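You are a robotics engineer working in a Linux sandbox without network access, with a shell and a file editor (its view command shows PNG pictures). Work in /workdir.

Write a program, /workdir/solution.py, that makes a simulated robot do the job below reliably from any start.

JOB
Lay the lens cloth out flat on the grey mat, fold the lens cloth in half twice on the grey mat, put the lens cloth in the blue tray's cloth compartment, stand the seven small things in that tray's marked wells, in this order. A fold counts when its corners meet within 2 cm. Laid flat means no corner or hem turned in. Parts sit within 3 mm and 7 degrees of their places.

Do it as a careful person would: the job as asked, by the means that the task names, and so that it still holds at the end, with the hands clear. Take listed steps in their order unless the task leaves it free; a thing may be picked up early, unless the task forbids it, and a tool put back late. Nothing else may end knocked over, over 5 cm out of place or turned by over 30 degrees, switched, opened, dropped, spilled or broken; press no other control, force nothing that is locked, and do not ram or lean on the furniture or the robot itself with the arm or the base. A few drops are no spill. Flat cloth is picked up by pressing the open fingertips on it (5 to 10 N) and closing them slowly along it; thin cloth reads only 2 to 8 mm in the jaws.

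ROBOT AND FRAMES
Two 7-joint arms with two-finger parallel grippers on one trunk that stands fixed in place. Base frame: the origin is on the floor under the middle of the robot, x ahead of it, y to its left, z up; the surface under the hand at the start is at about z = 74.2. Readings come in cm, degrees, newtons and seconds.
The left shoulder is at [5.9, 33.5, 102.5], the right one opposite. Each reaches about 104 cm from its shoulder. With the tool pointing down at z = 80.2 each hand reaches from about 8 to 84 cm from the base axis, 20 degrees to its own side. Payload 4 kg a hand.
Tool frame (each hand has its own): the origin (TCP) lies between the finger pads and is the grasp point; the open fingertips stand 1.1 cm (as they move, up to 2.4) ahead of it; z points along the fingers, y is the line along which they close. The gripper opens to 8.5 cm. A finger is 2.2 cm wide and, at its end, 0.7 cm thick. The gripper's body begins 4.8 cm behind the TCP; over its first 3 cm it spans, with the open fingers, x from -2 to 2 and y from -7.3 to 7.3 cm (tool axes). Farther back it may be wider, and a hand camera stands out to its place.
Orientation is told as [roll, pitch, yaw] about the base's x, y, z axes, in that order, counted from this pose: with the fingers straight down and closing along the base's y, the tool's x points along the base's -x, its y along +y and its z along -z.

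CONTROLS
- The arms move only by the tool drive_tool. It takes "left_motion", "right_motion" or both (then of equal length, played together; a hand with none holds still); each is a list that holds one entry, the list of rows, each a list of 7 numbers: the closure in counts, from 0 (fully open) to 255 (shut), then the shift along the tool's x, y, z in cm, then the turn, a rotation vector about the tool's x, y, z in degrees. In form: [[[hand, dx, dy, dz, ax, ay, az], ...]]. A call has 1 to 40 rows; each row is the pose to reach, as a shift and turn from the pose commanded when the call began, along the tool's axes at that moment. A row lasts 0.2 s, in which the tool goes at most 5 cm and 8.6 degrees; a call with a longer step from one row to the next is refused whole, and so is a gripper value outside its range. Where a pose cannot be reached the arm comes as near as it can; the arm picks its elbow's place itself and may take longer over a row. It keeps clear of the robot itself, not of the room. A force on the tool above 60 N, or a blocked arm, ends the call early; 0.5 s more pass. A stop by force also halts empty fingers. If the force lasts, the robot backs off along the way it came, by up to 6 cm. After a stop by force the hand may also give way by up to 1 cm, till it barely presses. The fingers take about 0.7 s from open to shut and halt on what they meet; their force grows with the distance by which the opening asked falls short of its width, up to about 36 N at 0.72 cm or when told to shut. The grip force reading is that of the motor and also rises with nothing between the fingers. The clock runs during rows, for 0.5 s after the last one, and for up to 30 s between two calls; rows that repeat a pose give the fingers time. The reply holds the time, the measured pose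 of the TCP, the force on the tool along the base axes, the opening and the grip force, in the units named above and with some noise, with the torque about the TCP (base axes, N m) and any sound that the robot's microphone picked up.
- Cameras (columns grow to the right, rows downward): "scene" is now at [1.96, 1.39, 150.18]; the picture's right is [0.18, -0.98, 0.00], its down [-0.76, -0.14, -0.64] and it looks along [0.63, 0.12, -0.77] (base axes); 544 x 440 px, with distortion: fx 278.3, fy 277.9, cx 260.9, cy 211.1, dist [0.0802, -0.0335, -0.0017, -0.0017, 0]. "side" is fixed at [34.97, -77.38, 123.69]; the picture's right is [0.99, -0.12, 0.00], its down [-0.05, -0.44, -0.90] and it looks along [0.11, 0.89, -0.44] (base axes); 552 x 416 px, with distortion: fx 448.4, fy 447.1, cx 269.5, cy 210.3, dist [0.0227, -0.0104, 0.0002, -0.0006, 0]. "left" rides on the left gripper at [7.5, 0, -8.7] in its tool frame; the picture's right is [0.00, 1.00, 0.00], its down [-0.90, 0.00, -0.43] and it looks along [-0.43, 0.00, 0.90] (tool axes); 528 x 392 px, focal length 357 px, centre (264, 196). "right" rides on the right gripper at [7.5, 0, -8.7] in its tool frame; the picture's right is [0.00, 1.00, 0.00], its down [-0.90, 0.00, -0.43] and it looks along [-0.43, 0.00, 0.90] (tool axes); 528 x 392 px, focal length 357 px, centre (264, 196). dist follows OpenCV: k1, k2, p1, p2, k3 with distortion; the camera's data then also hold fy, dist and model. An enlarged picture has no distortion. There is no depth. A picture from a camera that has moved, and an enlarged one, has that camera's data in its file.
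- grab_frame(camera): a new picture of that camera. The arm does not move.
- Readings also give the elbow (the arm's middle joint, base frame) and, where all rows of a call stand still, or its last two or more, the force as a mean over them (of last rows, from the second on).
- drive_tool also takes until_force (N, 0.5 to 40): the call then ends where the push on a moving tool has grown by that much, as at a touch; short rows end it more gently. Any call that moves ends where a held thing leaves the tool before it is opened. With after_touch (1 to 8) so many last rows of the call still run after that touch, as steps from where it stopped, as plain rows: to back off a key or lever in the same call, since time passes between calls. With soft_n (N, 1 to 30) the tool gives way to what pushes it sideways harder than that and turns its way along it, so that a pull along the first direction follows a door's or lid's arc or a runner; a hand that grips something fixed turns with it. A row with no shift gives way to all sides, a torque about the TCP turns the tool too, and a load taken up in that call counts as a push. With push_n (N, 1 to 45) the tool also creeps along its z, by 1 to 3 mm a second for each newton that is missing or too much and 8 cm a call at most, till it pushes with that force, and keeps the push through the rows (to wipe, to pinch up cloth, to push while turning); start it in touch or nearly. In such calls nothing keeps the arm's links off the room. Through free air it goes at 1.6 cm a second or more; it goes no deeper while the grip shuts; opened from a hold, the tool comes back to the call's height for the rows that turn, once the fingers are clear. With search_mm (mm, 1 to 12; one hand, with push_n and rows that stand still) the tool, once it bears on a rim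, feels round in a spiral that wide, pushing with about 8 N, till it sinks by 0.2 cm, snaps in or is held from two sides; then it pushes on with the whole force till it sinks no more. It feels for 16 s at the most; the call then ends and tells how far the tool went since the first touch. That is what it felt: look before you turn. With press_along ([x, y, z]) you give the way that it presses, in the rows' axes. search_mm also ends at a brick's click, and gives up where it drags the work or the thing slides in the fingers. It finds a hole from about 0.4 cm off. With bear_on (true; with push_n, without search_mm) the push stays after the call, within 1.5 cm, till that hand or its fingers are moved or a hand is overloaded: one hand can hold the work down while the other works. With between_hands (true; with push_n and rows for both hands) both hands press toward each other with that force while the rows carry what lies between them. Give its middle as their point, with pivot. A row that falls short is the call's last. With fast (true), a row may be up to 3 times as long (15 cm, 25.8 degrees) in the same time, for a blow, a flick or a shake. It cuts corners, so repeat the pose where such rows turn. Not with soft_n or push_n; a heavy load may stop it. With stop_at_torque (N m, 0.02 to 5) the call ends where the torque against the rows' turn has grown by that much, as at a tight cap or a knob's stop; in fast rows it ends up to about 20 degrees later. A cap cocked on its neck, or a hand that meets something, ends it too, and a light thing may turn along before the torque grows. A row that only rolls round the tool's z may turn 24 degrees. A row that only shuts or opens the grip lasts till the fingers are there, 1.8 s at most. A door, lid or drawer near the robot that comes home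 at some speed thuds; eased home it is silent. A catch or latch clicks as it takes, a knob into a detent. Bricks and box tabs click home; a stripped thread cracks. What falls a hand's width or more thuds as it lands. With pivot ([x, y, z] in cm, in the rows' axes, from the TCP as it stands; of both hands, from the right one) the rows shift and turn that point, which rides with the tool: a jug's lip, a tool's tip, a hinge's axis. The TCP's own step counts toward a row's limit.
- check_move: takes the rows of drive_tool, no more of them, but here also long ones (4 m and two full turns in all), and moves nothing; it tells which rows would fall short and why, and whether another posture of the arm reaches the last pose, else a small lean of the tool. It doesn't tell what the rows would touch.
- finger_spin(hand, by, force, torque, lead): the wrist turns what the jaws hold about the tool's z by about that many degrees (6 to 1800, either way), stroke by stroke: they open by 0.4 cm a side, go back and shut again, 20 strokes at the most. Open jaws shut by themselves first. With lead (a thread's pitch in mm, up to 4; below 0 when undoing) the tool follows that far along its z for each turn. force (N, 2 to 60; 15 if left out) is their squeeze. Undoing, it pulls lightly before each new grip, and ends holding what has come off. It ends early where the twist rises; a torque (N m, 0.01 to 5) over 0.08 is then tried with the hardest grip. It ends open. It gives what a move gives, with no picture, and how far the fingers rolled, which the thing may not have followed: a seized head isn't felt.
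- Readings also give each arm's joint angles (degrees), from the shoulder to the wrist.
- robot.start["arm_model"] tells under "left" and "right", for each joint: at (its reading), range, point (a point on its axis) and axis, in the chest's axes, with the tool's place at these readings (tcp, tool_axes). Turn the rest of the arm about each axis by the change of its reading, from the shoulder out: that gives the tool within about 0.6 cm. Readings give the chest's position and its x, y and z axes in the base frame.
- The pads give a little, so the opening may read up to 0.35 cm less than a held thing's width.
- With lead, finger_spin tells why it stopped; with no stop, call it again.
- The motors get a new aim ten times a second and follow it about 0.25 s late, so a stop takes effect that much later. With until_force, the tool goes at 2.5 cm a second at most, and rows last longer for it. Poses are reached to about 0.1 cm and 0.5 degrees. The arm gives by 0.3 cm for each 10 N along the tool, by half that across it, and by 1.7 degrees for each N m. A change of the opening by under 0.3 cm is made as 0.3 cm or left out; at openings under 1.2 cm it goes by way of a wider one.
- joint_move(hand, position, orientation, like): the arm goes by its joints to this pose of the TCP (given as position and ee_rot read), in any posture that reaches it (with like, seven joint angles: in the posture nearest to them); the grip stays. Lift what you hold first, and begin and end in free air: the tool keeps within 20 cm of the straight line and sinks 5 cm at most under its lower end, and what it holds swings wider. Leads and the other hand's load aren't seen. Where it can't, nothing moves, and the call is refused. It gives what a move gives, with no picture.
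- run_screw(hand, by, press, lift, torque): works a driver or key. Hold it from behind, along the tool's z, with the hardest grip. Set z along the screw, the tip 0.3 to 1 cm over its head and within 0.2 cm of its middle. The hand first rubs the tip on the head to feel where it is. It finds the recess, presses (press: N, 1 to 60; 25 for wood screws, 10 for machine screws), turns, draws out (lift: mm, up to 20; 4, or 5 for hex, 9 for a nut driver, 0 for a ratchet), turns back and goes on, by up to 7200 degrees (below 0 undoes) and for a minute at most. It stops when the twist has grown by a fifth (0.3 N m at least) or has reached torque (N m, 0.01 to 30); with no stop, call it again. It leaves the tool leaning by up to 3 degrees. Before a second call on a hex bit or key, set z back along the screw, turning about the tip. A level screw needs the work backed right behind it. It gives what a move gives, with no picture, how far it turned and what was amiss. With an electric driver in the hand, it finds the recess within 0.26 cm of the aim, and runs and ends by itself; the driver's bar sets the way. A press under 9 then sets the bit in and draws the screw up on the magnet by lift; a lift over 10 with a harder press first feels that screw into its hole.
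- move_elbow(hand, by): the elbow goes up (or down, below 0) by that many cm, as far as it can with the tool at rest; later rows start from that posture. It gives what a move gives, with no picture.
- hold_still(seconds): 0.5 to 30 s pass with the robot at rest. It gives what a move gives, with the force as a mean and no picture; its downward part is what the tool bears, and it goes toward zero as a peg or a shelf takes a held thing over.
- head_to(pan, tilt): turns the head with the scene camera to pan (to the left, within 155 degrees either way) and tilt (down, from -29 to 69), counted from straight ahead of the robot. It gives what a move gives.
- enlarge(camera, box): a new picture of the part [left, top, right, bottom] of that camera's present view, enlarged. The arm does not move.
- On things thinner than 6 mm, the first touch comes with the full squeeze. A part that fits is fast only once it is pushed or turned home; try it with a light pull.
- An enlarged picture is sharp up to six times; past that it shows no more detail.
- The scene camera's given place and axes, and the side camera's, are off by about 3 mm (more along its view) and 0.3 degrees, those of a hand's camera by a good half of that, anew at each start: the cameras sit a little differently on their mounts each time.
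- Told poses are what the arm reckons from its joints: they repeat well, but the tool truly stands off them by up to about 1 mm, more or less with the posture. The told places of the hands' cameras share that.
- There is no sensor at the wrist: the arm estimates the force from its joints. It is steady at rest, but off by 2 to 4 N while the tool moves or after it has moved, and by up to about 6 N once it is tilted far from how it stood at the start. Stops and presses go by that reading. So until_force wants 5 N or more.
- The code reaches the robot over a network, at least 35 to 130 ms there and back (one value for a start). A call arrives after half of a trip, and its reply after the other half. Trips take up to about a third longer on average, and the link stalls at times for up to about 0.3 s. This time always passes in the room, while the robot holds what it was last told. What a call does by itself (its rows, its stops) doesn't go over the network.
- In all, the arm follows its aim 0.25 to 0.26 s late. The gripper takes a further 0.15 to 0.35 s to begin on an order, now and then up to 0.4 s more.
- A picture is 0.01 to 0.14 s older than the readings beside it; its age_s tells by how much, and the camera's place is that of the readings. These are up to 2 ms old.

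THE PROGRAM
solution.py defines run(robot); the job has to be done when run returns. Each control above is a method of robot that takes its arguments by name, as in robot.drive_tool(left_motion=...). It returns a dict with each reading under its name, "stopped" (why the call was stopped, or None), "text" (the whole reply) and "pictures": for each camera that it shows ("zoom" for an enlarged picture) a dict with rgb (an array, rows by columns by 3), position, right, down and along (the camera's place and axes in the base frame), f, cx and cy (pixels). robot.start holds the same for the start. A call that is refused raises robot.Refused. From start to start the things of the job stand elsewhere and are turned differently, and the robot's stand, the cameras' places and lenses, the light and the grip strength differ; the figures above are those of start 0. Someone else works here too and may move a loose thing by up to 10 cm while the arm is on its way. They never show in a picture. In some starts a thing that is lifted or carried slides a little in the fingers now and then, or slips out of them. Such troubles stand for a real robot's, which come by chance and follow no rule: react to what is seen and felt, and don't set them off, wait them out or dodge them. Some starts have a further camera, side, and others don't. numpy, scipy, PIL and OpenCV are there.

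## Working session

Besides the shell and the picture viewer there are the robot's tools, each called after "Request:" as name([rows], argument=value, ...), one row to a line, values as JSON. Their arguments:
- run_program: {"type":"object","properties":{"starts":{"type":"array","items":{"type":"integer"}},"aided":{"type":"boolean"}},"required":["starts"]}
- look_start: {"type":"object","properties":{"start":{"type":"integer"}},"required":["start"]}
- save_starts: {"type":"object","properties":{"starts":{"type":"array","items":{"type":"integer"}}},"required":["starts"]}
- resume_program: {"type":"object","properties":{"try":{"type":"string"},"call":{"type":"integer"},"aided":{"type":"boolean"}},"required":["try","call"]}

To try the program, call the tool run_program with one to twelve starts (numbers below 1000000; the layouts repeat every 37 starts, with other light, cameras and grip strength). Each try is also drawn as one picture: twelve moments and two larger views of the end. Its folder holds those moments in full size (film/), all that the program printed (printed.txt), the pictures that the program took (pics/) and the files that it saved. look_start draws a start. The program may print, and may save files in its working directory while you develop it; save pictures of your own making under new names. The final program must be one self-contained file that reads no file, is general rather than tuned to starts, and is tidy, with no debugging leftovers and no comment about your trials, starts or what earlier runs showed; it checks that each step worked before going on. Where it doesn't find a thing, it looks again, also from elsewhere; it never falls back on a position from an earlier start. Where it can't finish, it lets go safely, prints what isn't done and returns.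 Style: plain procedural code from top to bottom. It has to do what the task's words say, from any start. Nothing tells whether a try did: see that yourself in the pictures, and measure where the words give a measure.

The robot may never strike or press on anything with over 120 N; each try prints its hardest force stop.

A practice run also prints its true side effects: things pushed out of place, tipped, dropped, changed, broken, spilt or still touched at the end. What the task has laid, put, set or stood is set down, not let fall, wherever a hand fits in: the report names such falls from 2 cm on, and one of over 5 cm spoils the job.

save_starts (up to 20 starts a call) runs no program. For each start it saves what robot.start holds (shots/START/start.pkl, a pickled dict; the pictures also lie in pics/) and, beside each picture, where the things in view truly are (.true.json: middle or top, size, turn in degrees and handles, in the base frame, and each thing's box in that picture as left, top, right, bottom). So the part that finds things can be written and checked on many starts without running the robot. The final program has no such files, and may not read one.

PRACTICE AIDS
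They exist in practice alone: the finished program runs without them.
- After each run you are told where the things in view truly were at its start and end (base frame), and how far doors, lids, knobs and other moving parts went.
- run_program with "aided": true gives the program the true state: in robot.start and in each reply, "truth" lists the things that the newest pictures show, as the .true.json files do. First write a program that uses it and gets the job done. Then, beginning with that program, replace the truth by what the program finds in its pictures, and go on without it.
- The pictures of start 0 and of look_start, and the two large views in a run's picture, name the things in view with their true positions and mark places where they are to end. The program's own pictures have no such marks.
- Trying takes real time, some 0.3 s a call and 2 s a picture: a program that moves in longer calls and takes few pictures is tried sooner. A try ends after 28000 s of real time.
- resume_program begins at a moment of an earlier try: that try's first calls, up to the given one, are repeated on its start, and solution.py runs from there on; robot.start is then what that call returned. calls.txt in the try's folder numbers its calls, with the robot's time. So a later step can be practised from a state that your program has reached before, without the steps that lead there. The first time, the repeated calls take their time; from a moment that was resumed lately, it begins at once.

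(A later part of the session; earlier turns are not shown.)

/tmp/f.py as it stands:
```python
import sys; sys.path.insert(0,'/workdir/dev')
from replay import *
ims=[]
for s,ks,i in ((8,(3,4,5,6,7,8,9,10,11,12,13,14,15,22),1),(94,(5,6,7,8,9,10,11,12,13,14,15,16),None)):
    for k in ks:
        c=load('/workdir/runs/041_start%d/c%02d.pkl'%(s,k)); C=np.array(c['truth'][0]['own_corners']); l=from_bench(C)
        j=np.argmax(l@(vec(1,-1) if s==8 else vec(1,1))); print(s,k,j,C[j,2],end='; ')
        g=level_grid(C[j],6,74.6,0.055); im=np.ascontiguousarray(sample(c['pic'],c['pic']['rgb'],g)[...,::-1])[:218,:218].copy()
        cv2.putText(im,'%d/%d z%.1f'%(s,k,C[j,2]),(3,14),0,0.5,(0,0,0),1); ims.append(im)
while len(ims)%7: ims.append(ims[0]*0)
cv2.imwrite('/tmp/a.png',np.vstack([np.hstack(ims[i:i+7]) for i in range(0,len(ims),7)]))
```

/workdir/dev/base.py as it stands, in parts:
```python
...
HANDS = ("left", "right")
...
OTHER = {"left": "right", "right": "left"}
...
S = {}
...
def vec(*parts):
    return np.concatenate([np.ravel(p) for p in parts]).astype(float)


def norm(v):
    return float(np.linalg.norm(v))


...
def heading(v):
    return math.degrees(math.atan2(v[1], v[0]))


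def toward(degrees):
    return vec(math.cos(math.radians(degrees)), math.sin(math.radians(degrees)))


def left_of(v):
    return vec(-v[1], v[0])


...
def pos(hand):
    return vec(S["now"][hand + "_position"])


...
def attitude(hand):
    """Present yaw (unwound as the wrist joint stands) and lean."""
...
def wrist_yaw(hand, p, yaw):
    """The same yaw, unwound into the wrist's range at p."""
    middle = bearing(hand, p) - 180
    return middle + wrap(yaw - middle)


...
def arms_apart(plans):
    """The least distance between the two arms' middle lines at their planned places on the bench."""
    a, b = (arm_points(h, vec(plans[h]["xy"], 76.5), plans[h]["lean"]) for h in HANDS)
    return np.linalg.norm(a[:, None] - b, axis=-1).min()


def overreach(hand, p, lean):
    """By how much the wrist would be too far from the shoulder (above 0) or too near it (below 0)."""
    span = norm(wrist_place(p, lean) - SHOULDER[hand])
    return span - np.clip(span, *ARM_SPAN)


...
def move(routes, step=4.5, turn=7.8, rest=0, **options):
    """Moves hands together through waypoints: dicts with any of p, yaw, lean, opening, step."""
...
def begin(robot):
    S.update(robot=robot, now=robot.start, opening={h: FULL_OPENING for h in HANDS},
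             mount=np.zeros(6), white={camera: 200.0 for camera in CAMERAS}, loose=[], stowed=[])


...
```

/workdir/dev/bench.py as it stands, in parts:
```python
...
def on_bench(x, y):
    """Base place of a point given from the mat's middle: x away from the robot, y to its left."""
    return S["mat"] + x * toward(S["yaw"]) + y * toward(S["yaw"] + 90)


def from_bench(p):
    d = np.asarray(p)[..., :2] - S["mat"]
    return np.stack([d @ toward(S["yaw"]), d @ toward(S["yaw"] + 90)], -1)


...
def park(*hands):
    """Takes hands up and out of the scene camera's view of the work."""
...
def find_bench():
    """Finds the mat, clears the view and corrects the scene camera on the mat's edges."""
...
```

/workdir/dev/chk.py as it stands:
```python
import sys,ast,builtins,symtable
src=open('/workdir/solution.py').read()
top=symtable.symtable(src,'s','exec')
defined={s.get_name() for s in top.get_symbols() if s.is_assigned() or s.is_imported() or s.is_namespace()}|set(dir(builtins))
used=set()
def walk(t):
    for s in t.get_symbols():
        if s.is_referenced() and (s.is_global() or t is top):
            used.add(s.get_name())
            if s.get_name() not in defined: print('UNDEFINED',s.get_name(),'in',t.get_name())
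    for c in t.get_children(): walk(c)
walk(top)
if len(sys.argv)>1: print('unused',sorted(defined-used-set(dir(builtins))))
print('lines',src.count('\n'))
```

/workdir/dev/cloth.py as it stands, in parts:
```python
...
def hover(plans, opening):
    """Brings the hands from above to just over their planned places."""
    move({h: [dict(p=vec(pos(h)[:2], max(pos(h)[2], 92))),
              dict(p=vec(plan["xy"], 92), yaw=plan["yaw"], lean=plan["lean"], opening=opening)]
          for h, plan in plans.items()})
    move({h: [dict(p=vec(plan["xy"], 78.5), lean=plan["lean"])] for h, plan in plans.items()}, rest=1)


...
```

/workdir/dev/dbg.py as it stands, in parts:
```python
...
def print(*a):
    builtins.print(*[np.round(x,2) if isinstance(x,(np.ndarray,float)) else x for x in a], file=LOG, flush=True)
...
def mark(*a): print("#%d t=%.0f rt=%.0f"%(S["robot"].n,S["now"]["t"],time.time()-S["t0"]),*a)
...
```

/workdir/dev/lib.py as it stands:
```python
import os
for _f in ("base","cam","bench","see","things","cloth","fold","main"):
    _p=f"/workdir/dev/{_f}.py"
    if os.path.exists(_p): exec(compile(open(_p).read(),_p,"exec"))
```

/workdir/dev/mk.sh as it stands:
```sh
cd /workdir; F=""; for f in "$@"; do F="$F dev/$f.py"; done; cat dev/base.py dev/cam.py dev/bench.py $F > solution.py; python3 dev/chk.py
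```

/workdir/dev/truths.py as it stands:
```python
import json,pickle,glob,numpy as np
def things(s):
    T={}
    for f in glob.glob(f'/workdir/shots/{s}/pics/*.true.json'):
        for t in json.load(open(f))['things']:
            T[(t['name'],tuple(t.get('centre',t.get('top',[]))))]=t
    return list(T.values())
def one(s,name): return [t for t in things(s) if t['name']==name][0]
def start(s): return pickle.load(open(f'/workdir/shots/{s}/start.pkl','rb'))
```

```bash
cd /workdir; cat dev/things.py dev/s6.py dev/dthings.py dev/dcloth.py
```

```text
# ---------------------------------------------------------------- the small things: handling them

def plan_grip(hand, p, yaws, pitches, span, thing=None):
    """The yaw and the pitch (a lean along the pads) for the TCP at p that are in reach and keep clearest."""
    balls, plans, opening = obstacles(thing), [], span + (1.6 if thing else 1.0)
    for yaw, pitch in itertools.product((wrist_yaw(hand, p, y) for y in yaws), pitches):
        lean, turn = pitch * toward(yaw), abs(swing(hand, p, yaw))
        cost = abs(pitch) + 30 * abs(overreach(hand, p, lean)) + max(turn - 60, 0) / 10 + 5 * max(turn - WRIST_SWING, 0)
        cost += 60 * max(1.2 - gripper_gap(p, tool_axes(yaw, lean), opening, balls), 0)
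        plans.append(dict(p=p, yaw=yaw, pitch=pitch, lean=lean, span=span, opening=opening, cost=cost))
    return min(plans, key=lambda plan: plan["cost"])


def span_of(thing, way):
    """The thing's width along a level way."""
    if thing["kind"] != BOX and thing["stands"]:
        return THINGS[thing["kind"]]["across"]
    return np.ptp(all_corners(thing["kind"]) @ (thing["R"].T @ vec(way, 0)))


def plan_take(hand, thing):
    """How to take a thing from above; the hand at the tray takes a box by its faces."""
    R, pitches = thing["R"], (0, 5, -5, 10, -10, 16, -16)
    if not thing["stands"]:
        p = vec(thing["xy"] - R[:2, 2], ground(thing["xy"]) + 2.75)
        turns = [heading(R[:, 2])]
    else:
        p = thing["foot"] + THINGS[thing["kind"]]["grip"] * UP
        turns = heading(R[:, 0]) + vec((0, 90)[:1 + (hand == "left")] if thing["kind"] == BOX else range(0, 180, 15))
    plans = [plan_grip(hand, p, (yaw, yaw + 180), pitches, span_of(thing, toward(yaw + 90)), thing) for yaw in turns]
    return min(plans, key=lambda plan: plan["cost"] + plan["opening"])


def rise(hand, z):
    go(hand, dict(p=vec(pos(hand)[:2], max(pos(hand)[2], z)), step=2.5))


def look_closely(hand, rough):
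    """Looks at a thing from three sides with the hand's camera; gives its exact pose, or None if it is not there."""
    kind, views, middle = rough["kind"], [], plan_take(hand, rough)["yaw"]
    rise(hand, 89)
    for turn in (90, -90, 0):
        yaw = easy_yaw(hand, rough["xy"], middle + turn)
        p = vec(rough["xy"] - (4.3 if rough["stands"] else 0) * toward(yaw), 89)
        go(hand, dict(p=p, yaw=easy_yaw(hand, p, yaw), lean=(0, 0), opening=FULL_OPENING), rest=2)
        views.append(shaded(photo(hand)))
    standing, lying = (refined(best_place(kind, views, rough["xy"], stances(kind, up), 4.2, 0.35), views) for up in (True, False))
    thing = lying if lying["fit"] > 1.1 * standing["fit"] else standing
    if thing["stands"]:
        sides = [best_place(kind, [pic], thing["xy"], [thing["R"]], 0.4, 0.05)["xy"] for pic in views[:2]]
        thing = {**thing, **resting(kind, np.mean(sides, axis=0), thing["R"])}
    still_there = match(thing, views[-1], np.zeros((1, 3)), 0.25)[0] > 0.4 * thing["score"]
    return thing if thing["score"] > 0.17 and still_there else None


def take(hand, thing, plan):
    """Lowers the open fingers round a thing and shuts them; tells whether they hold it."""
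    go(hand, dict(p=vec(plan["p"][:2], pos(hand)[2]), yaw=plan["yaw"], lean=plan["lean"], opening=plan["opening"]), rest=1)
    blocked = go(hand, dict(p=plan["p"], lean=plan["lean"], step=0.5), until_force=8)
    if not blocked or pos(hand)[2] < plan["p"][2] + 0.5:
        go(hand, dict(opening=0), rest=3)
        if 0.6 * plan["span"] < width(hand) < plan["span"] + 0.4:
            S["loose"] = [t for t in S["loose"] if norm(t["xy"] - thing["xy"]) > 2]
            return True
    release(hand, plan)
    return False


def release(hand, plan):
    """Opens the fingers a little and draws them up and away."""
    go(hand, dict(opening=max(plan["opening"], width(hand) + 1.0)), rest=3)
    go(hand, dict(p=pos(hand) + 4 * UP, step=1), dict(p=vec(pos(hand)[:2], max(pos(hand)[2] + 4, 89))))


def carry(hand, goal, height):
    """Takes the held thing to above the goal, low over all that is in its way; tells whether it is still held."""
    balls, (yaw, lean), shares = obstacles(), attitude(hand), np.linspace(0, 1, 15)
    path = pos(hand)[:2] + shares[:, None] * (goal["p"] - pos(hand))[:2]
    near = np.linalg.norm(path[:, None] - balls[:, :2], axis=-1) < balls[:, 3] + 4.5
    tops = np.maximum((near * (balls[:, 2] + balls[:, 3])).max(1), np.where(is_open_bench(path, 4), MAT_TOP, BLOCK_TOP))
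    rises = ndimage.maximum_filter1d(tops, 3) + height + 2.2
    rise(hand, rises[0])
    go(hand, *[dict(p=vec(xy, z), yaw=yaw + t * (goal["yaw"] - yaw), lean=lean + t * (goal["lean"] - lean))
               for xy, z, t in zip(path, rises, shares)], step=3.5, rest=1)
    return bool(holding([hand]))


def lower(hand, p, lean, free):
    """Goes down to p, feeling for a touch from free cm above it on; tells how far above p it came to rest."""
    go(hand, dict(p=vec(p[:2], min(p[2] + free, pos(hand)[2])), lean=lean, step=2), rest=1)
    go(hand, dict(p=p - 0.5 * UP, lean=lean, step=0.3), until_force=6)
    return pos(hand)[2] - p[2]


def free_spot():
    """A clear place on the mat that both hands reach with ease."""
    def cost(xy):
        crowd = max(14 - np.linalg.norm(obstacles()[:, :2] - xy, axis=1).min(), 0)
        return sum(abs(norm(xy - SHOULDER[h][:2]) - 50) for h in S["hands"]) + 10 * crowd

    return min((on_bench(x, y) for x in range(-9, 13, 3) for y in range(-9, 13, 3)), key=cost)


def set_down(hand, thing, plan, yaws):
    """Sets the held thing down on the mat as it was taken, at one of the yaws; gives its new pose, or None."""
    spot, height = free_spot(), plan["p"][2] - ground(thing["xy"])
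    goal = plan_grip(hand, vec(spot, MAT_TOP + height), yaws, [plan["pitch"]], plan["span"])
    if not carry(hand, goal, height):
        return None
    lower(hand, goal["p"], goal["lean"], 2.0)
    held = holding([hand])
    release(hand, goal)
    spin = turned(goal["yaw"] - plan["yaw"])
    moved = dict(resting(thing["kind"], spot + spin[:2, :2] @ (thing["xy"] - plan["p"][:2]), spin @ thing["R"]), score=1)
    S["loose"].append(moved)
    return moved if held else None


def look_at_wells():
    """Fits the tray's pose to two opposite views from the right hand, whose errors cancel; tells whether it fits."""
    for again in (False, True):
        if again and not find_tray():
            break
        rise("right", 91)
        views = []
        for side in (1, -1):
            p = vec(in_tray(*BLOCK_MIDDLE), 92)
            yaw = wrist_yaw("right", p, S["tray"][2] + 90 * side)
            go("right", dict(p=p, yaw=yaw, lean=(0, 0), opening=FULL_OPENING), rest=2)
            views.append(shaded(photo("right")))
        if fit_tray(views, 1.0):
            return True
    return False


def put_in_well(hand, thing, plan, well):
    """Carries the held thing to its well and lowers it to the floor of it; tells whether it is in."""
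    kind, height = thing["kind"], THINGS[thing["kind"]]["grip"]
    yaws = S["tray"][2] + vec((90, -90) if kind == BOX else range(0, 360, 15))
    goal = plan_grip(hand, vec(in_tray(*well), WELL_FLOOR + height), yaws, [plan["pitch"]], plan["span"])
    if not carry(hand, goal, height):
        return False
    short = lower(hand, goal["p"], goal["lean"], BLOCK_TOP - WELL_FLOOR + 2)
    if holding([hand]) and 1.7 < short < 4.5:
        play({hand: [(pos(hand), axes(hand), 0)] * 10}, push_n=8, search_mm=4)
        short = lower(hand, vec(pos(hand)[:2], goal["p"][2]), goal["lean"], 4)
    if not holding([hand]) or short > 1.7:
        return False
    release(hand, goal)
    S["stowed"].append(dict(kind=kind, xy=goal["p"][:2], foot=goal["p"] - height * UP, R=turned(S["tray"][2] + 90)))
    return True


def hand_for(thing):
    """The hand at the tray if it reaches the thing well, else the other one."""
    near = norm(thing["xy"] - SHOULDER["right"][:2]) < 68 and from_bench(thing["xy"])[1] < MAT_HALF
    return "right" if near or "left" not in S["hands"] else "left"


def stow(kinds, well):
    """Stands a loose thing of the first kind in the well; kinds are all that are still loose."""
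    thing, misses = None, 0
    for _ in range(9):
        if thing is None:
            seen = survey(kinds, misses > 1)
            if not seen:
                continue
            thing = seen[misses // 2 % len(seen)]
        hand = hand_for(thing)
        if OTHER[hand] in S["hands"]:
            park(OTHER[hand])
        if hand == "right" and thing["stands"] and not look_at_wells():
            return False
        thing = look_closely(hand, thing)
        plan = thing and plan_take(hand, thing)
        if not thing or not take(hand, thing, plan):
            thing, misses = None, misses + 1
        elif not thing["stands"]:
            thing = stand_up(hand, thing, plan)
        elif hand == "right" and put_in_well(hand, thing, plan, well):
            return True
        else:
            thing = set_down(hand, thing, plan, range(0, 360, 30)) if holding([hand]) else None
    return False


def stow_things():
    """Stands all the small things in their wells; gives the names of those that are not in."""
    jobs = [(kind, well) for kind, thing in THINGS.items() for well in thing["wells"]]
    missing = []
    for k, (kind, well) in enumerate(jobs):
        if not stow([kind for kind, _ in jobs[k:]] + missing, well):
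            missing.append(kind)
    return missing


def stand_up(hand, thing, plan):
    """Lays a held, lying thing across the mat, takes it again with a leaning hand and swings it upright."""
    thing = set_down(hand, thing, plan, [bearing(hand, free_spot()) + quarter for quarter in (90, -90)])
    if thing is None:
        return None
    way, height = thing["R"][:2, 2], THINGS[thing["kind"]]["grip"] - 2.2
    p = corner_pose(thing["foot"][:2] + (height - 0.5) * way, -45 * way, 0) + 0.1 * UP
    plan = plan_grip(hand, p, [heading(way)], [-45], span_of(thing, left_of(way)), thing)
    if not take(hand, thing, plan):
        return None
    ahead, over = (p - thing["foot"])[:2] @ way, p[2] - thing["foot"][2]
    go(hand, dict(p=p + 8 * UP, step=2))
    p = vec(thing["xy"] - over * way, MAT_TOP + ahead)
    go(hand, dict(p=p + 3 * UP, lean=45 * way), turn=5)
    lower(hand, p, 45 * way, 1.5)
    go(hand, dict(opening=plan["opening"] + 0.5), rest=3)
    go(hand, dict(p=pos(hand) - 6 * axes(hand)[:, 2], step=1), dict(p=pos(hand) - 6 * axes(hand)[:, 2] + 8 * UP))
    tip = Rot.from_rotvec(-90 * vec(left_of(way), 0), degrees=True).as_matrix()
    return dict(resting(thing["kind"], thing["xy"], tip @ thing["R"]), score=1)
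CAP=1000
def run(robot):
    begin(robot); find_bench(); m=truth("grey mat")[0]; mark("bench",S["mat"]-m["top"][:2],S["yaw"],S["hands"],S["mount"])
    try:
        find_tray()
        mark("missing",stow_things())
    except Late: mark("late")
    park()
def tof(kind,xy):
    ts=truth(kind)
    return min(ts,key=lambda t:norm(vec(t["centre"][:2])-xy)) if ts else None
def tell(th):
    if th is None: return "None"
    t=tof(th["kind"],th["xy"]); s="%s %s %s sc %.2f fit %.2f"%(th["kind"][:9],"up" if th["stands"] else "LYING",from_bench(th["xy"]).round(1),th["score"],th.get("fit",0))
    if t: s+=" err %s tilt %s"%((th["xy"]-t["centre"][:2]).round(2),t["tilt"])+(" dyaw %.1f"%wrap(heading(th["R"][:,0])-t["yaw"],180) if th["kind"]==BOX else "")
    if t and "joint" in th: s+=" joint %s"%(th["joint"]-t["centre"][:2]).round(2)
    return s
_shaded=shaded
def shaded(pic):
    p=_shaded(pic); S["views"]=S.get("views",[])[-3:]+[p]; return p
def keep(tag,n,extra=None):
    S["nk"]=S.get("nk",0)+1; vs=S["views"][-n:]
    dump("%s%02d"%(tag,S["nk"]),([{k:v for k,v in p.items() if k not in("tone","shade")} for p in vs],[np.median((p["rgb"]/np.maximum(p["tone"],1e-6))[::9,::9].reshape(-1,3),0) for p in vs],S["mat"],S["yaw"],S.get("tray"),list(S["truth"].values()) if "truth" in S else [],extra))
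    return "%s%02d"%(tag,S["nk"])
_lc=look_closely
def look_closely(hand,rough):
    r=_lc(hand,rough); mark("look",hand,tell(r),keep("K",3,(rough,r))); late(); return r
wrapf("survey",lambda r,k,*a:mark("survey",len(S["loose"]),"of",len(k),[tell(t) for t in r[:2]],keep("V",2,k)))
wrapf("take",lambda r,h,t,p:print("   take",r,"w",width(h),"swing",round(swing(h,p["p"],p["yaw"])),"pitch",p["pitch"],"cost",round(p["cost"])))
def _ft(r,views,half):
    t=truth("lens care tray"); print("   tray",r,(S["tray"]-vec(t[0]["centre"][:2],t[0]["yaw"]+90)) if t else S["tray"],best_place(BLOCK,views,in_tray(*BLOCK_MIDDLE),[turned(S["tray"][2])],0.25,0.25)["score"].round(2),keep("T",len(views)))
wrapf("fit_tray",_ft)
wrapf("lower",lambda r,h,p,l,f:print("   lower dz",pos(h)[2]-p[2],"F",S["now"][h+"_ft_force"],"w",width(h)))
wrapf("put_in_well",lambda r,h,t,*a:mark("PUT",t["kind"],r))
wrapf("set_down",lambda r,h,*a:mark("set",h,r is not None))
wrapf("stand_up",lambda r,h,*a:mark("stand_up",h,r is not None))
def _seen(c):
    if c is None: mark("no cloth"); return
    t=truth("lens cloth"); S["k"]=S.get("k",0)+1; S["last"]=c
    mark("see",S["k"],"share",c["share"],"size",frame_size(c),"gaps",vec(list(corner_gaps(c).values())),*((t[0]["lies_open"],np.round(from_bench(corners()),1).tolist()) if t else ()))
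    S["vc"]=on_bench(0,3 if from_bench(c["middle"])[1]>-20 else -25); g=level_grid(S["vc"],33,MAT_TOP,0.2); S["im"]=sample(c["pic"],c["pic"]["rgb"],g)
    if t:
        for q in corners(): cv2.circle(S["im"],px(q),3,(0,255,0),1)
    cv2.putText(S["im"],"%d #%d %.2f"%(S["k"],S["robot"].n,c["share"]),(3,14),0,0.5,(255,255,0),1); save()
    dump("c%02d"%S["k"],({k:v for k,v in c["pic"].items() if k!="tone"},S["white"]["scene"],S["mat"],S["yaw"],t)); late()
def px(q): return tuple(int(v) for v in ((S["vc"]+33-q)/0.2)[::-1])
def save(): cv2.imwrite("v%02d.png"%S["k"],S["im"][...,::-1])
wrapf("see_cloth",_seen)
def _pinched(r,plans,*a,**k):
    for h,p in plans.items():
        d=toward(p["yaw"]+90)*2.7; cv2.line(S["im"],px(p["xy"]-d),px(p["xy"]+d),(0,255,255) if h=="left" else (255,255,0),2 if h in r else 1)
        print("   pinch",h,from_bench(p["xy"]),round(p["yaw"]),p["lean"],"cost",round(p.get("cost",0)),"w",width(h),"err",norm(pos(h)[:2]-p["xy"]))
    save()
wrapf("pinch",_pinched)
wrapf("lay_with_two",lambda r,p,*a:print("   two:",*a))
wrapf("drag",lambda r,c,s:print("   drag",from_bench(np.array(c)).round(1).tolist(),np.round(s,1).tolist()))
_lay=lay
def lay(hands,*a):
    print("   lay",[width(h) for h in hands],norm(pos("left")-pos("right"))); _lay(hands,*a)

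def spread():
    c=np.array(truth("lens cloth")[0]["own_corners"]); return vec([norm(c[i]-c[j]) for i,j in ((0,1),(1,2),(2,3),(3,0),(0,2),(1,3))])
def hung0():
    p=zoom("scene",S["scene"],[vec(pos(h)[:2]+d,z) for h in HANDS for z in (73,93) for d in (vec(0,8),vec(0,-8))])
    cv2.imwrite("h%02d.png"%S["k"],p["rgb"][...,::-1]); print("   hung",[width(h) for h in HANDS],truth("lens cloth")[0]["own_corners"])
```

```bash
cd /workdir; cat > /tmp/feas.py <<'E'
exec(open('/workdir/dev/lib.py').read()); exec(open('/workdir/dev/truths.py').read())
mats={}
for d in sorted(glob.glob('/workdir/shots/*'),key=lambda d:int(os.path.basename(d))):
    s=int(os.path.basename(d))
    try: m=one(s,'grey mat'); c=one(s,'lens cloth')
    except Exception: continue
    mats.setdefault(s%37,(vec(m['top'][:2]),m['yaw']+90,vec(c['centre'][:2])))
def ok(mid,phi,hemhand,l1,l2,tilt):
    inw=toward(S["yaw"]+phi); way=-left_of(inw); sec=OTHER[hemhand]
    plans={hemhand:dict(xy=mid-6.5*inw,lean=l1*inw-tilt*way),sec:dict(xy=mid+6.5*inw,lean=-l2*inw-tilt*way)}
    return max(abs(overreach(h,vec(p["xy"],78.5),p["lean"])) for h,p in plans.items()), arms_apart(plans)
for k,(m,y,c) in sorted(mats.items(),key=lambda kv:kv[1][0][1]):
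    S.update(mat=m,yaw=y); row=[]
    for phi in range(0,91,15):
        a=math.radians(phi); ex=7.5*math.cos(a)+15*math.sin(a); ey=15*math.cos(a)+7.5*math.sin(a)
        mid=on_bench(-(17.5-ex),(17.5-ey)*(m[1]<0))
        o,ap=ok(mid,phi,"right",15,15,0); row.append("%4.1f/%2.0f"%(o,ap))
    print("%2d"%k,m,y,from_bench(c).round(),*row)
E
python3 /tmp/feas.py
```

```text
 5 [ 46.7 -61.5] -45.0 [11. 28.] 35.4/ 7 37.6/11 38.0/13 36.7/15 33.6/17 29.0/18 23.3/19
13 [ 51.5 -25.5] 0.0 [ 3. 28.]  4.3/16  4.8/17  3.6/17  0.7/17  0.0/17  0.0/17  0.0/17
 6 [ 61.5 -15.5] 0.0 [10. 31.]  4.8/16  6.0/16  5.4/17  3.1/17  0.0/17  0.0/17  0.0/17
 9 [ 61.5 -15.5] 0.0 [ 7. 34.]  4.8/16  6.0/16  5.4/17  3.1/17  0.0/17  0.0/17  0.0/17
 7 [ 56.5 -10.5] 0.0 [ 9. 34.]  0.0/17  0.0/17  0.0/17  0.0/17  0.0/17  0.0/17  0.0/17
11 [ 46.5 -10.5] 0.0 [12. 30.]  0.0/17  0.0/17  0.0/17  0.0/17  0.0/17  0.0/17  0.0/17
14 [ 46.5 -10.5] 0.0 [12. 35.]  0.0/17  0.0/17  0.0/17  0.0/17  0.0/17  0.0/17  0.0/17
18 [ 41.5 -10.5] 0.0 [ 9. 34.]  0.0/17  0.0/17  0.0/17  0.0/17  0.0/17  0.0/17  0.0/17
22 [ 41.5 -10.5] 0.0 [11. 36.]  0.0/17  0.0/17  0.0/17  0.0/17  0.0/17  0.0/17  0.0/17
25 [ 56.5 -10.5] 0.0 [ 4. 26.]  0.0/17  0.0/17  0.0/17  0.0/17  0.0/17  0.0/17  0.0/17
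35 [ 41.5 -10.5] 0.0 [10. 26.]  0.0/17  0.0/17  0.0/17  0.0/17  0.0/17  0.0/17  0.0/17
36 [ 56.5 -10.5] 0.0 [ 9. 36.]  0.0/17  0.0/17  0.0/17  0.0/17  0.0/17  0.0/17  0.0/17
 3 [51.5 -5.5] 0.0 [16. 34.]  0.0/17  0.0/17  0.0/17  0.0/17  0.0/17  0.0/17  0.0/17
 4 [46.5 -5.5] 0.0 [12. 36.]  0.0/17  0.0/17  0.0/17  0.0/17  0.0/17  0.0/17  0.0/17
10 [56.5 -5.5] 0.0 [12. 33.]  0.0/17  0.0/17  0.0/17  0.0/17  0.0/17  0.0/17  0.0/17
12 [51.5 -5.5] 0.0 [ 8. 31.]  0.0/17  0.0/17  0.0/17  0.0/17  0.0/17  0.0/17  0.0/17
20 [56.5 -5.5] 0.0 [12. 35.]  0.0/17  0.0/17  0.0/17  0.0/17  0.0/17  0.0/17  0.0/17
24 [56.5 -5.5] 0.0 [10. 37.]  0.0/17  0.0/17  0.0/17  0.0/17  0.0/17  0.0/17  0.0/17
26 [41.5 -5.5] 0.0 [11. 26.]  0.0/17  0.0/17  0.0/17  0.0/17  0.0/17  0.0/17  0.0/17
27 [51.5 -5.5] 0.0 [13. 26.]  0.0/17  0.0/17  0.0/17  0.0/17  0.0/17  0.0/17  0.0/17
29 [51.5 -5.5] 0.0 [10. 26.]  0.0/17  0.0/17  0.0/17  0.0/17  0.0/17  0.0/17  0.0/17
31 [41.5 -5.5] 0.0 [ 7. 35.]  0.0/17  0.0/17  0.0/17  0.0/17  0.0/17  0.0/17  0.0/17
33 [46.5 -5.5] 0.0 [10. 37.]  0.0/17  0.0/17  0.0/17  0.0/17  0.0/17  0.0/17  0.0/17
 1 [51.5 -0.5] 0.0 [10. 31.]  0.0/17  0.0/17  0.0/17  0.0/17  0.0/17  0.0/17  0.0/17
30 [41.5 -0.5] 0.0 [10. 36.]  0.0/17  0.0/17  0.0/17  0.0/17  0.0/17  0.0/17  0.0/17
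32 [51.5 -0.5] 0.0 [13. 23.]  0.0/17  0.0/17  0.0/17  0.0/17  0.0/17  0.0/17  0.0/17
34 [51.5 -0.5] 0.0 [ 7. 28.]  0.0/17  0.0/17  0.0/17  0.0/17  0.0/17  0.0/17  0.0/17
 2 [51.5  4.5] 0.0 [ 8. 32.]  0.0/17  0.0/17  0.0/17  0.0/17  0.0/17  0.0/17  0.0/17
15 [51.5  4.5] 0.0 [12. 31.]  0.0/17  0.0/17  0.0/17  0.0/17  0.0/17  0.0/17  0.0/17
16 [41.5  4.5] 0.0 [10. 31.]  0.0/17  0.0/17  0.0/17  0.0/17  0.0/17  0.0/17  0.0/17
17 [41.5  4.5] 0.0 [11. 28.]  0.0/17  0.0/17  0.0/17  0.0/17  0.0/17  0.0/17  0.0/17
19 [41.5  4.5] 0.0 [10. 32.]  0.0/17  0.0/17  0.0/17  0.0/17  0.0/17  0.0/17  0.0/17
23 [46.5  4.5] 0.0 [13. 31.]  0.0/17  0.0/17  0.0/17  0.0/17  0.0/17  0.0/17  0.0/17
28 [46.5  4.5] 0.0 [12. 35.]  0.0/17  0.0/17  0.0/17  0.0/17  0.0/17  0.0/17  0.0/17
 0 [51.5  9.5] 0.0 [12. 28.]  0.0/17  0.0/17  0.0/17  0.0/17  0.0/17  0.0/17  0.0/17
 8 [51.5  9.5] 0.0 [12. 28.]  0.0/17  0.0/17  0.0/17  0.0/17  0.0/17  0.0/17  0.0/17
21 [46.5  9.5] 0.0 [11. 31.]  0.0/17  0.0/17  0.0/17  0.0/17  0.0/17  0.0/17  0.0/17
```

```bash
cd /workdir; cat > dev/e45.py <<'E'
def run(robot):
    begin(robot); find_bench(); mark("bench",S["mat"],S["yaw"])
    for phi,l1,l2 in ((0,15,15),(0,15,25),(0,25,5),(20,20,10),(35,20,10),(55,15,15)):
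        a=math.radians(phi); ex=7.5*math.cos(a)+15*math.sin(a); ey=15*math.cos(a)+7.5*math.sin(a)
        mid=on_bench(np.clip(45-S["mat"][0],-(17.5-ex),17.5-ex),np.clip(-S["mat"][1],-(17.5-ey),17.5-ey)); inw=toward(phi); way=-left_of(inw)
        leans={"right":l1*inw,"left":-l2*inw}; xy={"right":mid-6.6*inw,"left":mid+6.6*inw}
        def rep(tag,P):
            print("  ",phi,l1,l2,tag,*["%s err %.1f lean %s"%(h[0],norm(pos(h)-P[h]),attitude(h)[1].round()) for h in HANDS],"apart %.1f"%arms_apart({h:dict(xy=pos(h)[:2],lean=attitude(h)[1]) for h in HANDS}),(S["now"]["stopped"] or "")[:60])
        try:
            hover({h:dict(xy=xy[h],yaw=wrist_yaw(h,xy[h],heading(leans[h])),lean=leans[h]) for h in HANDS},6.6); rep("low",{h:vec(xy[h],78.5) for h in HANDS})
            P={h:vec(xy[h]-12*way,92) for h in HANDS}; move({h:[dict(p=vec(xy[h],86),opening=0),dict(p=P[h],lean=leans[h],opening=0)] for h in HANDS},rest=1); rep("high",P)
            P={h:vec(xy[h]+6*way,77.6) for h in HANDS}; move({h:[dict(p=P[h],lean=leans[h]-10*way,opening=0)] for h in HANDS},rest=1); rep("end",P)
        except Exception as e: print("exc",e)
        park()
E
sh dev/mk.sh see cloth fold dbg x0 x1 x2 e45
```

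```text
lines 1368
```

Request:
run_program(starts=[13,6,7,11,18,0,16], aided=true)

```text
start 13: the program ran to its end; ended at 190 s after 53 calls; force stops 0; side effects: none; picture: runs/065_start13/film.png
truly, at the start (base frame, cm): lens cloth middle [54.5, 2.5, 75.7], its own corners [[54.9, 10.6, 74.1], [57.7, 1.9, 75.3], [55.9, -11.0, 74.3], [59.7, -3.8, 74.1]], 21% lying open; grey mat top [51.5, -25.5, 74.2], turned -90.0 degrees; blue tray's cloth compartment top [44.8, -57.5, 74.4], turned -90.0 degrees; air blower middle [49.5, 12.9, 79.2], turned 113.0 degrees; lens fluid bottle middle [34.7, 18.4, 78.6], turned 114.0 degrees; swab tube middle [41.1, 7.6, 78.5], turned 12.0 degrees; pen torch middle [41.5, 3.3, 78.1], turned -108.0 degrees; lens brush middle [49.7, -2.0, 78.4], turned -58.0 degrees; cover glass box middle [33.9, -2.2, 76.5], turned -66.0 degrees; cover glass box middle [41.9, 22.0, 76.5], turned 45.0 degrees; lens care tray middle [50.0, -57.5, 75.7], turned -90.0 degrees
truly, at the end (base frame, cm): lens cloth middle [54.5, 2.5, 75.7], its own corners [[54.9, 10.6, 74.1], [57.7, 1.9, 75.3], [55.9, -11.0, 74.3], [59.7, -3.8, 74.1]], 21% lying open; grey mat top [51.5, -25.5, 74.2], turned -90.0 degrees; blue tray's cloth compartment top [44.8, -57.5, 74.4], turned -90.0 degrees; air blower middle [49.5, 12.9, 79.2], turned 113.0 degrees; lens fluid bottle middle [34.7, 18.4, 78.6], turned 114.0 degrees; swab tube middle [41.1, 7.6, 78.5], turned 12.0 degrees; pen torch middle [41.5, 3.3, 78.1], turned -108.0 degrees; lens brush middle [49.7, -2.0, 78.4], turned -58.0 degrees; cover glass box middle [33.9, -2.2, 76.5], turned -66.0 degrees; cover glass box middle [41.9, 22.0, 76.5], turned 45.0 degrees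; lens care tray middle [50.0, -57.5, 75.7], turned -90.0 degrees

start 6: the program ran to its end; ended at 185 s after 51 calls; force stops 0; side effects: none; picture: runs/065_start6/film.png
truly, at the start (base frame, cm): lens cloth middle [71.9, 15.4, 75.6], its own corners [[66.6, 22.5, 74.1], [73.5, 17.1, 74.1], [80.7, 5.2, 74.1], [70.6, 16.3, 76.9]], 20% lying open; grey mat top [61.5, -15.5, 74.2], turned -90.0 degrees; blue tray's cloth compartment top [54.8, -47.5, 74.4], turned -90.0 degrees; air blower middle [48.5, 37.4, 79.2], turned -154.0 degrees; lens fluid bottle middle [53.5, 20.0, 78.6], turned 158.0 degrees; swab tube middle [53.9, 11.9, 78.5], turned 113.0 degrees; pen torch middle [44.6, 8.8, 78.1], turned -119.0 degrees; lens brush middle [58.0, 10.6, 78.4], turned -112.0 degrees; cover glass box middle [46.9, 17.4, 76.5], turned 51.0 degrees; cover glass box middle [59.4, 29.1, 76.5], turned -157.0 degrees; lens care tray middle [60.0, -47.5, 75.7], turned -90.0 degrees
truly, at the end (base frame, cm): lens cloth middle [71.9, 15.4, 75.6], its own corners [[66.6, 22.5, 74.1], [73.5, 17.1, 74.1], [80.7, 5.2, 74.1], [70.6, 16.3, 76.9]], 20% lying open; grey mat top [61.5, -15.5, 74.2], turned -90.0 degrees; blue tray's cloth compartment top [54.8, -47.5, 74.4], turned -90.0 degrees; air blower middle [48.5, 37.4, 79.2], turned -154.0 degrees; lens fluid bottle middle [53.5, 20.0, 78.6], turned 158.0 degrees; swab tube middle [53.9, 11.9, 78.5], turned 113.0 degrees; pen torch middle [44.6, 8.8, 78.1], turned -119.0 degrees; lens brush middle [58.0, 10.6, 78.4], turned -112.0 degrees; cover glass box middle [46.9, 17.4, 76.5], turned 51.0 degrees; cover glass box middle [59.4, 29.1, 76.5], turned -157.0 degrees; lens care tray middle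 [60.0, -47.5, 75.7], turned -90.0 degrees

start 7: the program ran to its end; ended at 181 s after 51 calls; force stops 0; side effects: none; picture: runs/065_start7/film.png
truly, at the start (base frame, cm): lens cloth middle [65.7, 24.0, 76.2], its own corners [[64.5, 32.8, 74.1], [69.0, 26.8, 74.1], [72.4, 12.1, 74.1], [63.7, 27.9, 78.8]], 21% lying open; grey mat top [56.5, -10.5, 74.2], turned -90.0 degrees; blue tray's cloth compartment top [49.8, -42.5, 74.4], turned -90.0 degrees; air blower middle [53.8, 32.8, 79.2], turned -156.0 degrees; lens fluid bottle middle [54.1, 41.6, 78.6], turned -14.0 degrees; swab tube middle [48.7, 18.0, 78.5], turned 109.0 degrees; pen torch middle [40.8, 12.5, 78.1], turned -115.0 degrees; lens brush middle [45.1, 11.8, 78.4], turned -71.0 degrees; cover glass box middle [54.5, 18.3, 76.5], turned 27.0 degrees; cover glass box middle [40.6, 21.4, 76.5], turned 101.0 degrees; lens care tray middle [55.0, -42.5, 75.7], turned -90.0 degrees
truly, at the end (base frame, cm): lens cloth middle [65.7, 24.0, 76.2], its own corners [[64.5, 32.8, 74.1], [69.0, 26.8, 74.1], [72.4, 12.1, 74.1], [63.7, 27.9, 78.8]], 21% lying open; grey mat top [56.5, -10.5, 74.2], turned -90.0 degrees; blue tray's cloth compartment top [49.8, -42.5, 74.4], turned -90.0 degrees; air blower middle [53.8, 32.8, 79.2], turned -156.0 degrees; lens fluid bottle middle [54.1, 41.6, 78.6], turned -14.0 degrees; swab tube middle [48.7, 18.0, 78.5], turned 109.0 degrees; pen torch middle [40.8, 12.5, 78.1], turned -115.0 degrees; lens brush middle [45.1, 11.8, 78.4], turned -71.0 degrees; cover glass box middle [54.5, 18.3, 76.5], turned 27.0 degrees; cover glass box middle [40.6, 21.4, 76.5], turned 101.0 degrees; lens care tray middle [55.0, -42.5, 75.7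], turned -90.0 degrees

start 11: the program ran to its end; ended at 181 s after 52 calls; force stops 0; side effects: none; picture: runs/065_start11/film.png
truly, at the start (base frame, cm): lens cloth middle [58.2, 19.1, 75.7], its own corners [[53.8, 27.1, 74.1], [59.8, 20.8, 74.1], [65.2, 6.4, 74.3], [50.8, 14.9, 74.1]], 24% lying open; grey mat top [46.5, -10.5, 74.2], turned -90.0 degrees; blue tray's cloth compartment top [39.8, -42.5, 74.4], turned -90.0 degrees; air blower middle [43.4, 32.1, 79.2], turned 158.0 degrees; lens fluid bottle middle [39.7, 23.5, 78.6], turned 78.0 degrees; swab tube middle [44.9, 13.5, 78.5], turned 149.0 degrees; pen torch middle [30.6, 13.3, 78.1], turned -103.0 degrees; lens brush middle [39.8, 11.4, 78.4], turned -90.0 degrees; cover glass box middle [33.3, 32.0, 76.5], turned 109.0 degrees; cover glass box middle [33.5, 18.7, 76.5], turned -144.0 degrees; lens care tray middle [45.0, -42.5, 75.7], turned -90.0 degrees; bench bin middle [85.0, 46.0, 78.2], turned -93.0 degrees
truly, at the end (base frame, cm): lens cloth middle [58.2, 19.1, 75.7], its own corners [[53.8, 27.1, 74.1], [59.8, 20.8, 74.1], [65.2, 6.4, 74.3], [50.8, 14.9, 74.1]], 24% lying open; grey mat top [46.5, -10.5, 74.2], turned -90.0 degrees; blue tray's cloth compartment top [39.8, -42.5, 74.4], turned -90.0 degrees; air blower middle [43.4, 32.1, 79.2], turned 158.0 degrees; lens fluid bottle middle [39.7, 23.5, 78.6], turned 78.0 degrees; swab tube middle [44.9, 13.5, 78.5], turned 149.0 degrees; pen torch middle [30.6, 13.3, 78.1], turned -103.0 degrees; lens brush middle [39.8, 11.4, 78.4], turned -90.0 degrees; cover glass box middle [33.3, 32.0, 76.5], turned 109.0 degrees; cover glass box middle [33.5, 18.7, 76.5], turned -144.0 degrees;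 lens care tray middle [45.0, -42.5, 75.7], turned -90.0 degrees

start 18: the program ran to its end; ended at 181 s after 54 calls; force stops 0; side effects: none; picture: runs/065_start18/film.png
truly, at the start (base frame, cm): lens cloth middle [50.8, 23.6, 75.7], its own corners [[48.3, 31.5, 74.1], [53.7, 23.8, 74.1], [58.2, 12.5, 74.1], [43.3, 13.5, 74.1]], 26% lying open; grey mat top [41.5, -10.5, 74.2], turned -90.0 degrees; blue tray's cloth compartment top [34.8, -42.5, 74.4], turned -90.0 degrees; air blower middle [39.3, 38.5, 79.2], turned -82.0 degrees; lens fluid bottle middle [32.7, 25.8, 78.6], turned -125.0 degrees; swab tube middle [35.0, 20.2, 78.5], turned 80.0 degrees; pen torch middle [26.4, 13.6, 78.1], turned -102.0 degrees; lens brush middle [33.2, 14.1, 78.4], turned -63.0 degrees; cover glass box middle [25.6, 24.9, 76.5], turned -62.0 degrees; cover glass box middle [28.5, 36.3, 76.5], turned 37.0 degrees; bench bin middle [80.0, 46.0, 78.2], turned -93.0 degrees; lens care tray middle [40.0, -42.5, 75.7], turned -90.0 degrees
truly, at the end (base frame, cm): lens cloth middle [50.8, 23.6, 75.7], its own corners [[48.3, 31.5, 74.1], [53.7, 23.8, 74.1], [58.2, 12.5, 74.1], [43.3, 13.5, 74.1]], 26% lying open; grey mat top [41.5, -10.5, 74.2], turned -90.0 degrees; blue tray's cloth compartment top [34.8, -42.5, 74.4], turned -90.0 degrees; air blower middle [39.3, 38.5, 79.2], turned -82.0 degrees; lens fluid bottle middle [32.7, 25.8, 78.6], turned -125.0 degrees; swab tube middle [35.0, 20.2, 78.5], turned 80.0 degrees; pen torch middle [26.4, 13.6, 78.1], turned -102.0 degrees; lens brush middle [33.2, 14.1, 78.4], turned -63.0 degrees; cover glass box middle [25.6, 24.9, 76.5], turned -62.0 degrees; cover glass box middle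 [28.5, 36.3, 76.5], turned 37.0 degrees; lens care tray middle [40.0, -42.5, 75.7], turned -90.0 degrees

start 0: the program ran to its end; ended at 181 s after 51 calls; force stops 0; side effects: none; picture: runs/065_start0/film.png
truly, at the start (base frame, cm): lens cloth middle [63.8, 38.0, 76.0], its own corners [[57.3, 46.6, 74.1], [63.3, 41.2, 74.1], [70.9, 26.2, 74.2], [58.8, 32.6, 74.1]], 21% lying open; grey mat top [51.5, 9.5, 74.2], turned -90.0 degrees; blue tray's cloth compartment top [44.8, -22.5, 74.4], turned -90.0 degrees; air blower middle [45.8, 51.6, 79.2], turned 19.0 degrees; lens fluid bottle middle [48.0, 37.0, 78.6], turned 124.0 degrees; swab tube middle [37.9, 32.6, 78.5], turned -2.0 degrees; pen torch middle [35.8, 38.6, 78.1], turned -118.0 degrees; lens brush middle [45.4, 31.4, 78.4], turned -97.0 degrees; cover glass box middle [40.7, 44.9, 76.5], turned 140.0 degrees; cover glass box middle [37.7, 51.7, 76.5], turned 155.0 degrees; lens care tray middle [50.0, -22.5, 75.7], turned -90.0 degrees
truly, at the end (base frame, cm): lens cloth middle [63.8, 38.0, 76.0], its own corners [[57.3, 46.6, 74.1], [63.3, 41.2, 74.1], [70.9, 26.2, 74.2], [58.8, 32.6, 74.1]], 21% lying open; grey mat top [51.5, 9.5, 74.2], turned -90.0 degrees; blue tray's cloth compartment top [44.8, -22.5, 74.4], turned -90.0 degrees; air blower middle [45.8, 51.6, 79.2], turned 19.0 degrees; lens fluid bottle middle [48.0, 37.0, 78.6], turned 124.0 degrees; swab tube middle [37.9, 32.6, 78.5], turned -2.0 degrees; pen torch middle [35.8, 38.6, 78.1], turned -118.0 degrees; lens brush middle [45.4, 31.4, 78.4], turned -97.0 degrees; cover glass box middle [40.7, 44.9, 76.5], turned 140.0 degrees; cover glass box middle [37.7, 51.7, 76.5], turned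 155.0 degrees; lens care tray middle [50.0, -22.5, 75.7], turned -90.0 degrees

start 16: the program ran to its end; ended at 178 s after 52 calls; force stops 0; side effects: none; picture: runs/065_start16/film.png
truly, at the start (base frame, cm): lens cloth middle [51.0, 35.7, 76.0], its own corners [[49.6, 45.0, 74.1], [53.1, 37.7, 74.1], [55.9, 21.9, 74.3], [46.9, 39.2, 76.9]], 20% lying open; grey mat top [41.5, 4.5, 74.2], turned -90.0 degrees; blue tray's cloth compartment top [34.8, -27.5, 74.4], turned -90.0 degrees; air blower middle [48.4, 51.1, 79.2], turned 44.0 degrees; lens fluid bottle middle [29.2, 53.0, 78.6], turned 93.0 degrees; swab tube middle [24.3, 27.1, 78.5], turned -132.0 degrees; pen torch middle [26.0, 33.2, 78.1], turned -105.0 degrees; lens brush middle [35.5, 29.7, 78.4], turned -60.0 degrees; cover glass box middle [30.4, 38.9, 76.5], turned 121.0 degrees; cover glass box middle [39.3, 31.5, 76.5], turned -83.0 degrees; bench bin middle [80.0, 61.0, 78.2], turned -93.0 degrees; lens care tray middle [40.0, -27.5, 75.7], turned -90.0 degrees
truly, at the end (base frame, cm): lens cloth middle [51.0, 35.7, 76.0], its own corners [[49.6, 45.0, 74.1], [53.1, 37.7, 74.1], [55.9, 21.9, 74.3], [46.9, 39.2, 76.9]], 20% lying open; grey mat top [41.5, 4.5, 74.2], turned -90.0 degrees; blue tray's cloth compartment top [34.8, -27.5, 74.4], turned -90.0 degrees; air blower middle [48.4, 51.1, 79.2], turned 44.0 degrees; lens fluid bottle middle [29.2, 53.0, 78.6], turned 93.0 degrees; swab tube middle [24.3, 27.1, 78.5], turned -132.0 degrees; pen torch middle [26.0, 33.2, 78.1], turned -105.0 degrees; lens brush middle [35.5, 29.7, 78.4], turned -60.0 degrees; cover glass box middle [30.4, 38.9, 76.5], turned 121.0 degrees; cover glass box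 middle [39.3, 31.5, 76.5], turned -83.0 degrees; lens care tray middle [40.0, -27.5, 75.7], turned -90.0 degrees
```

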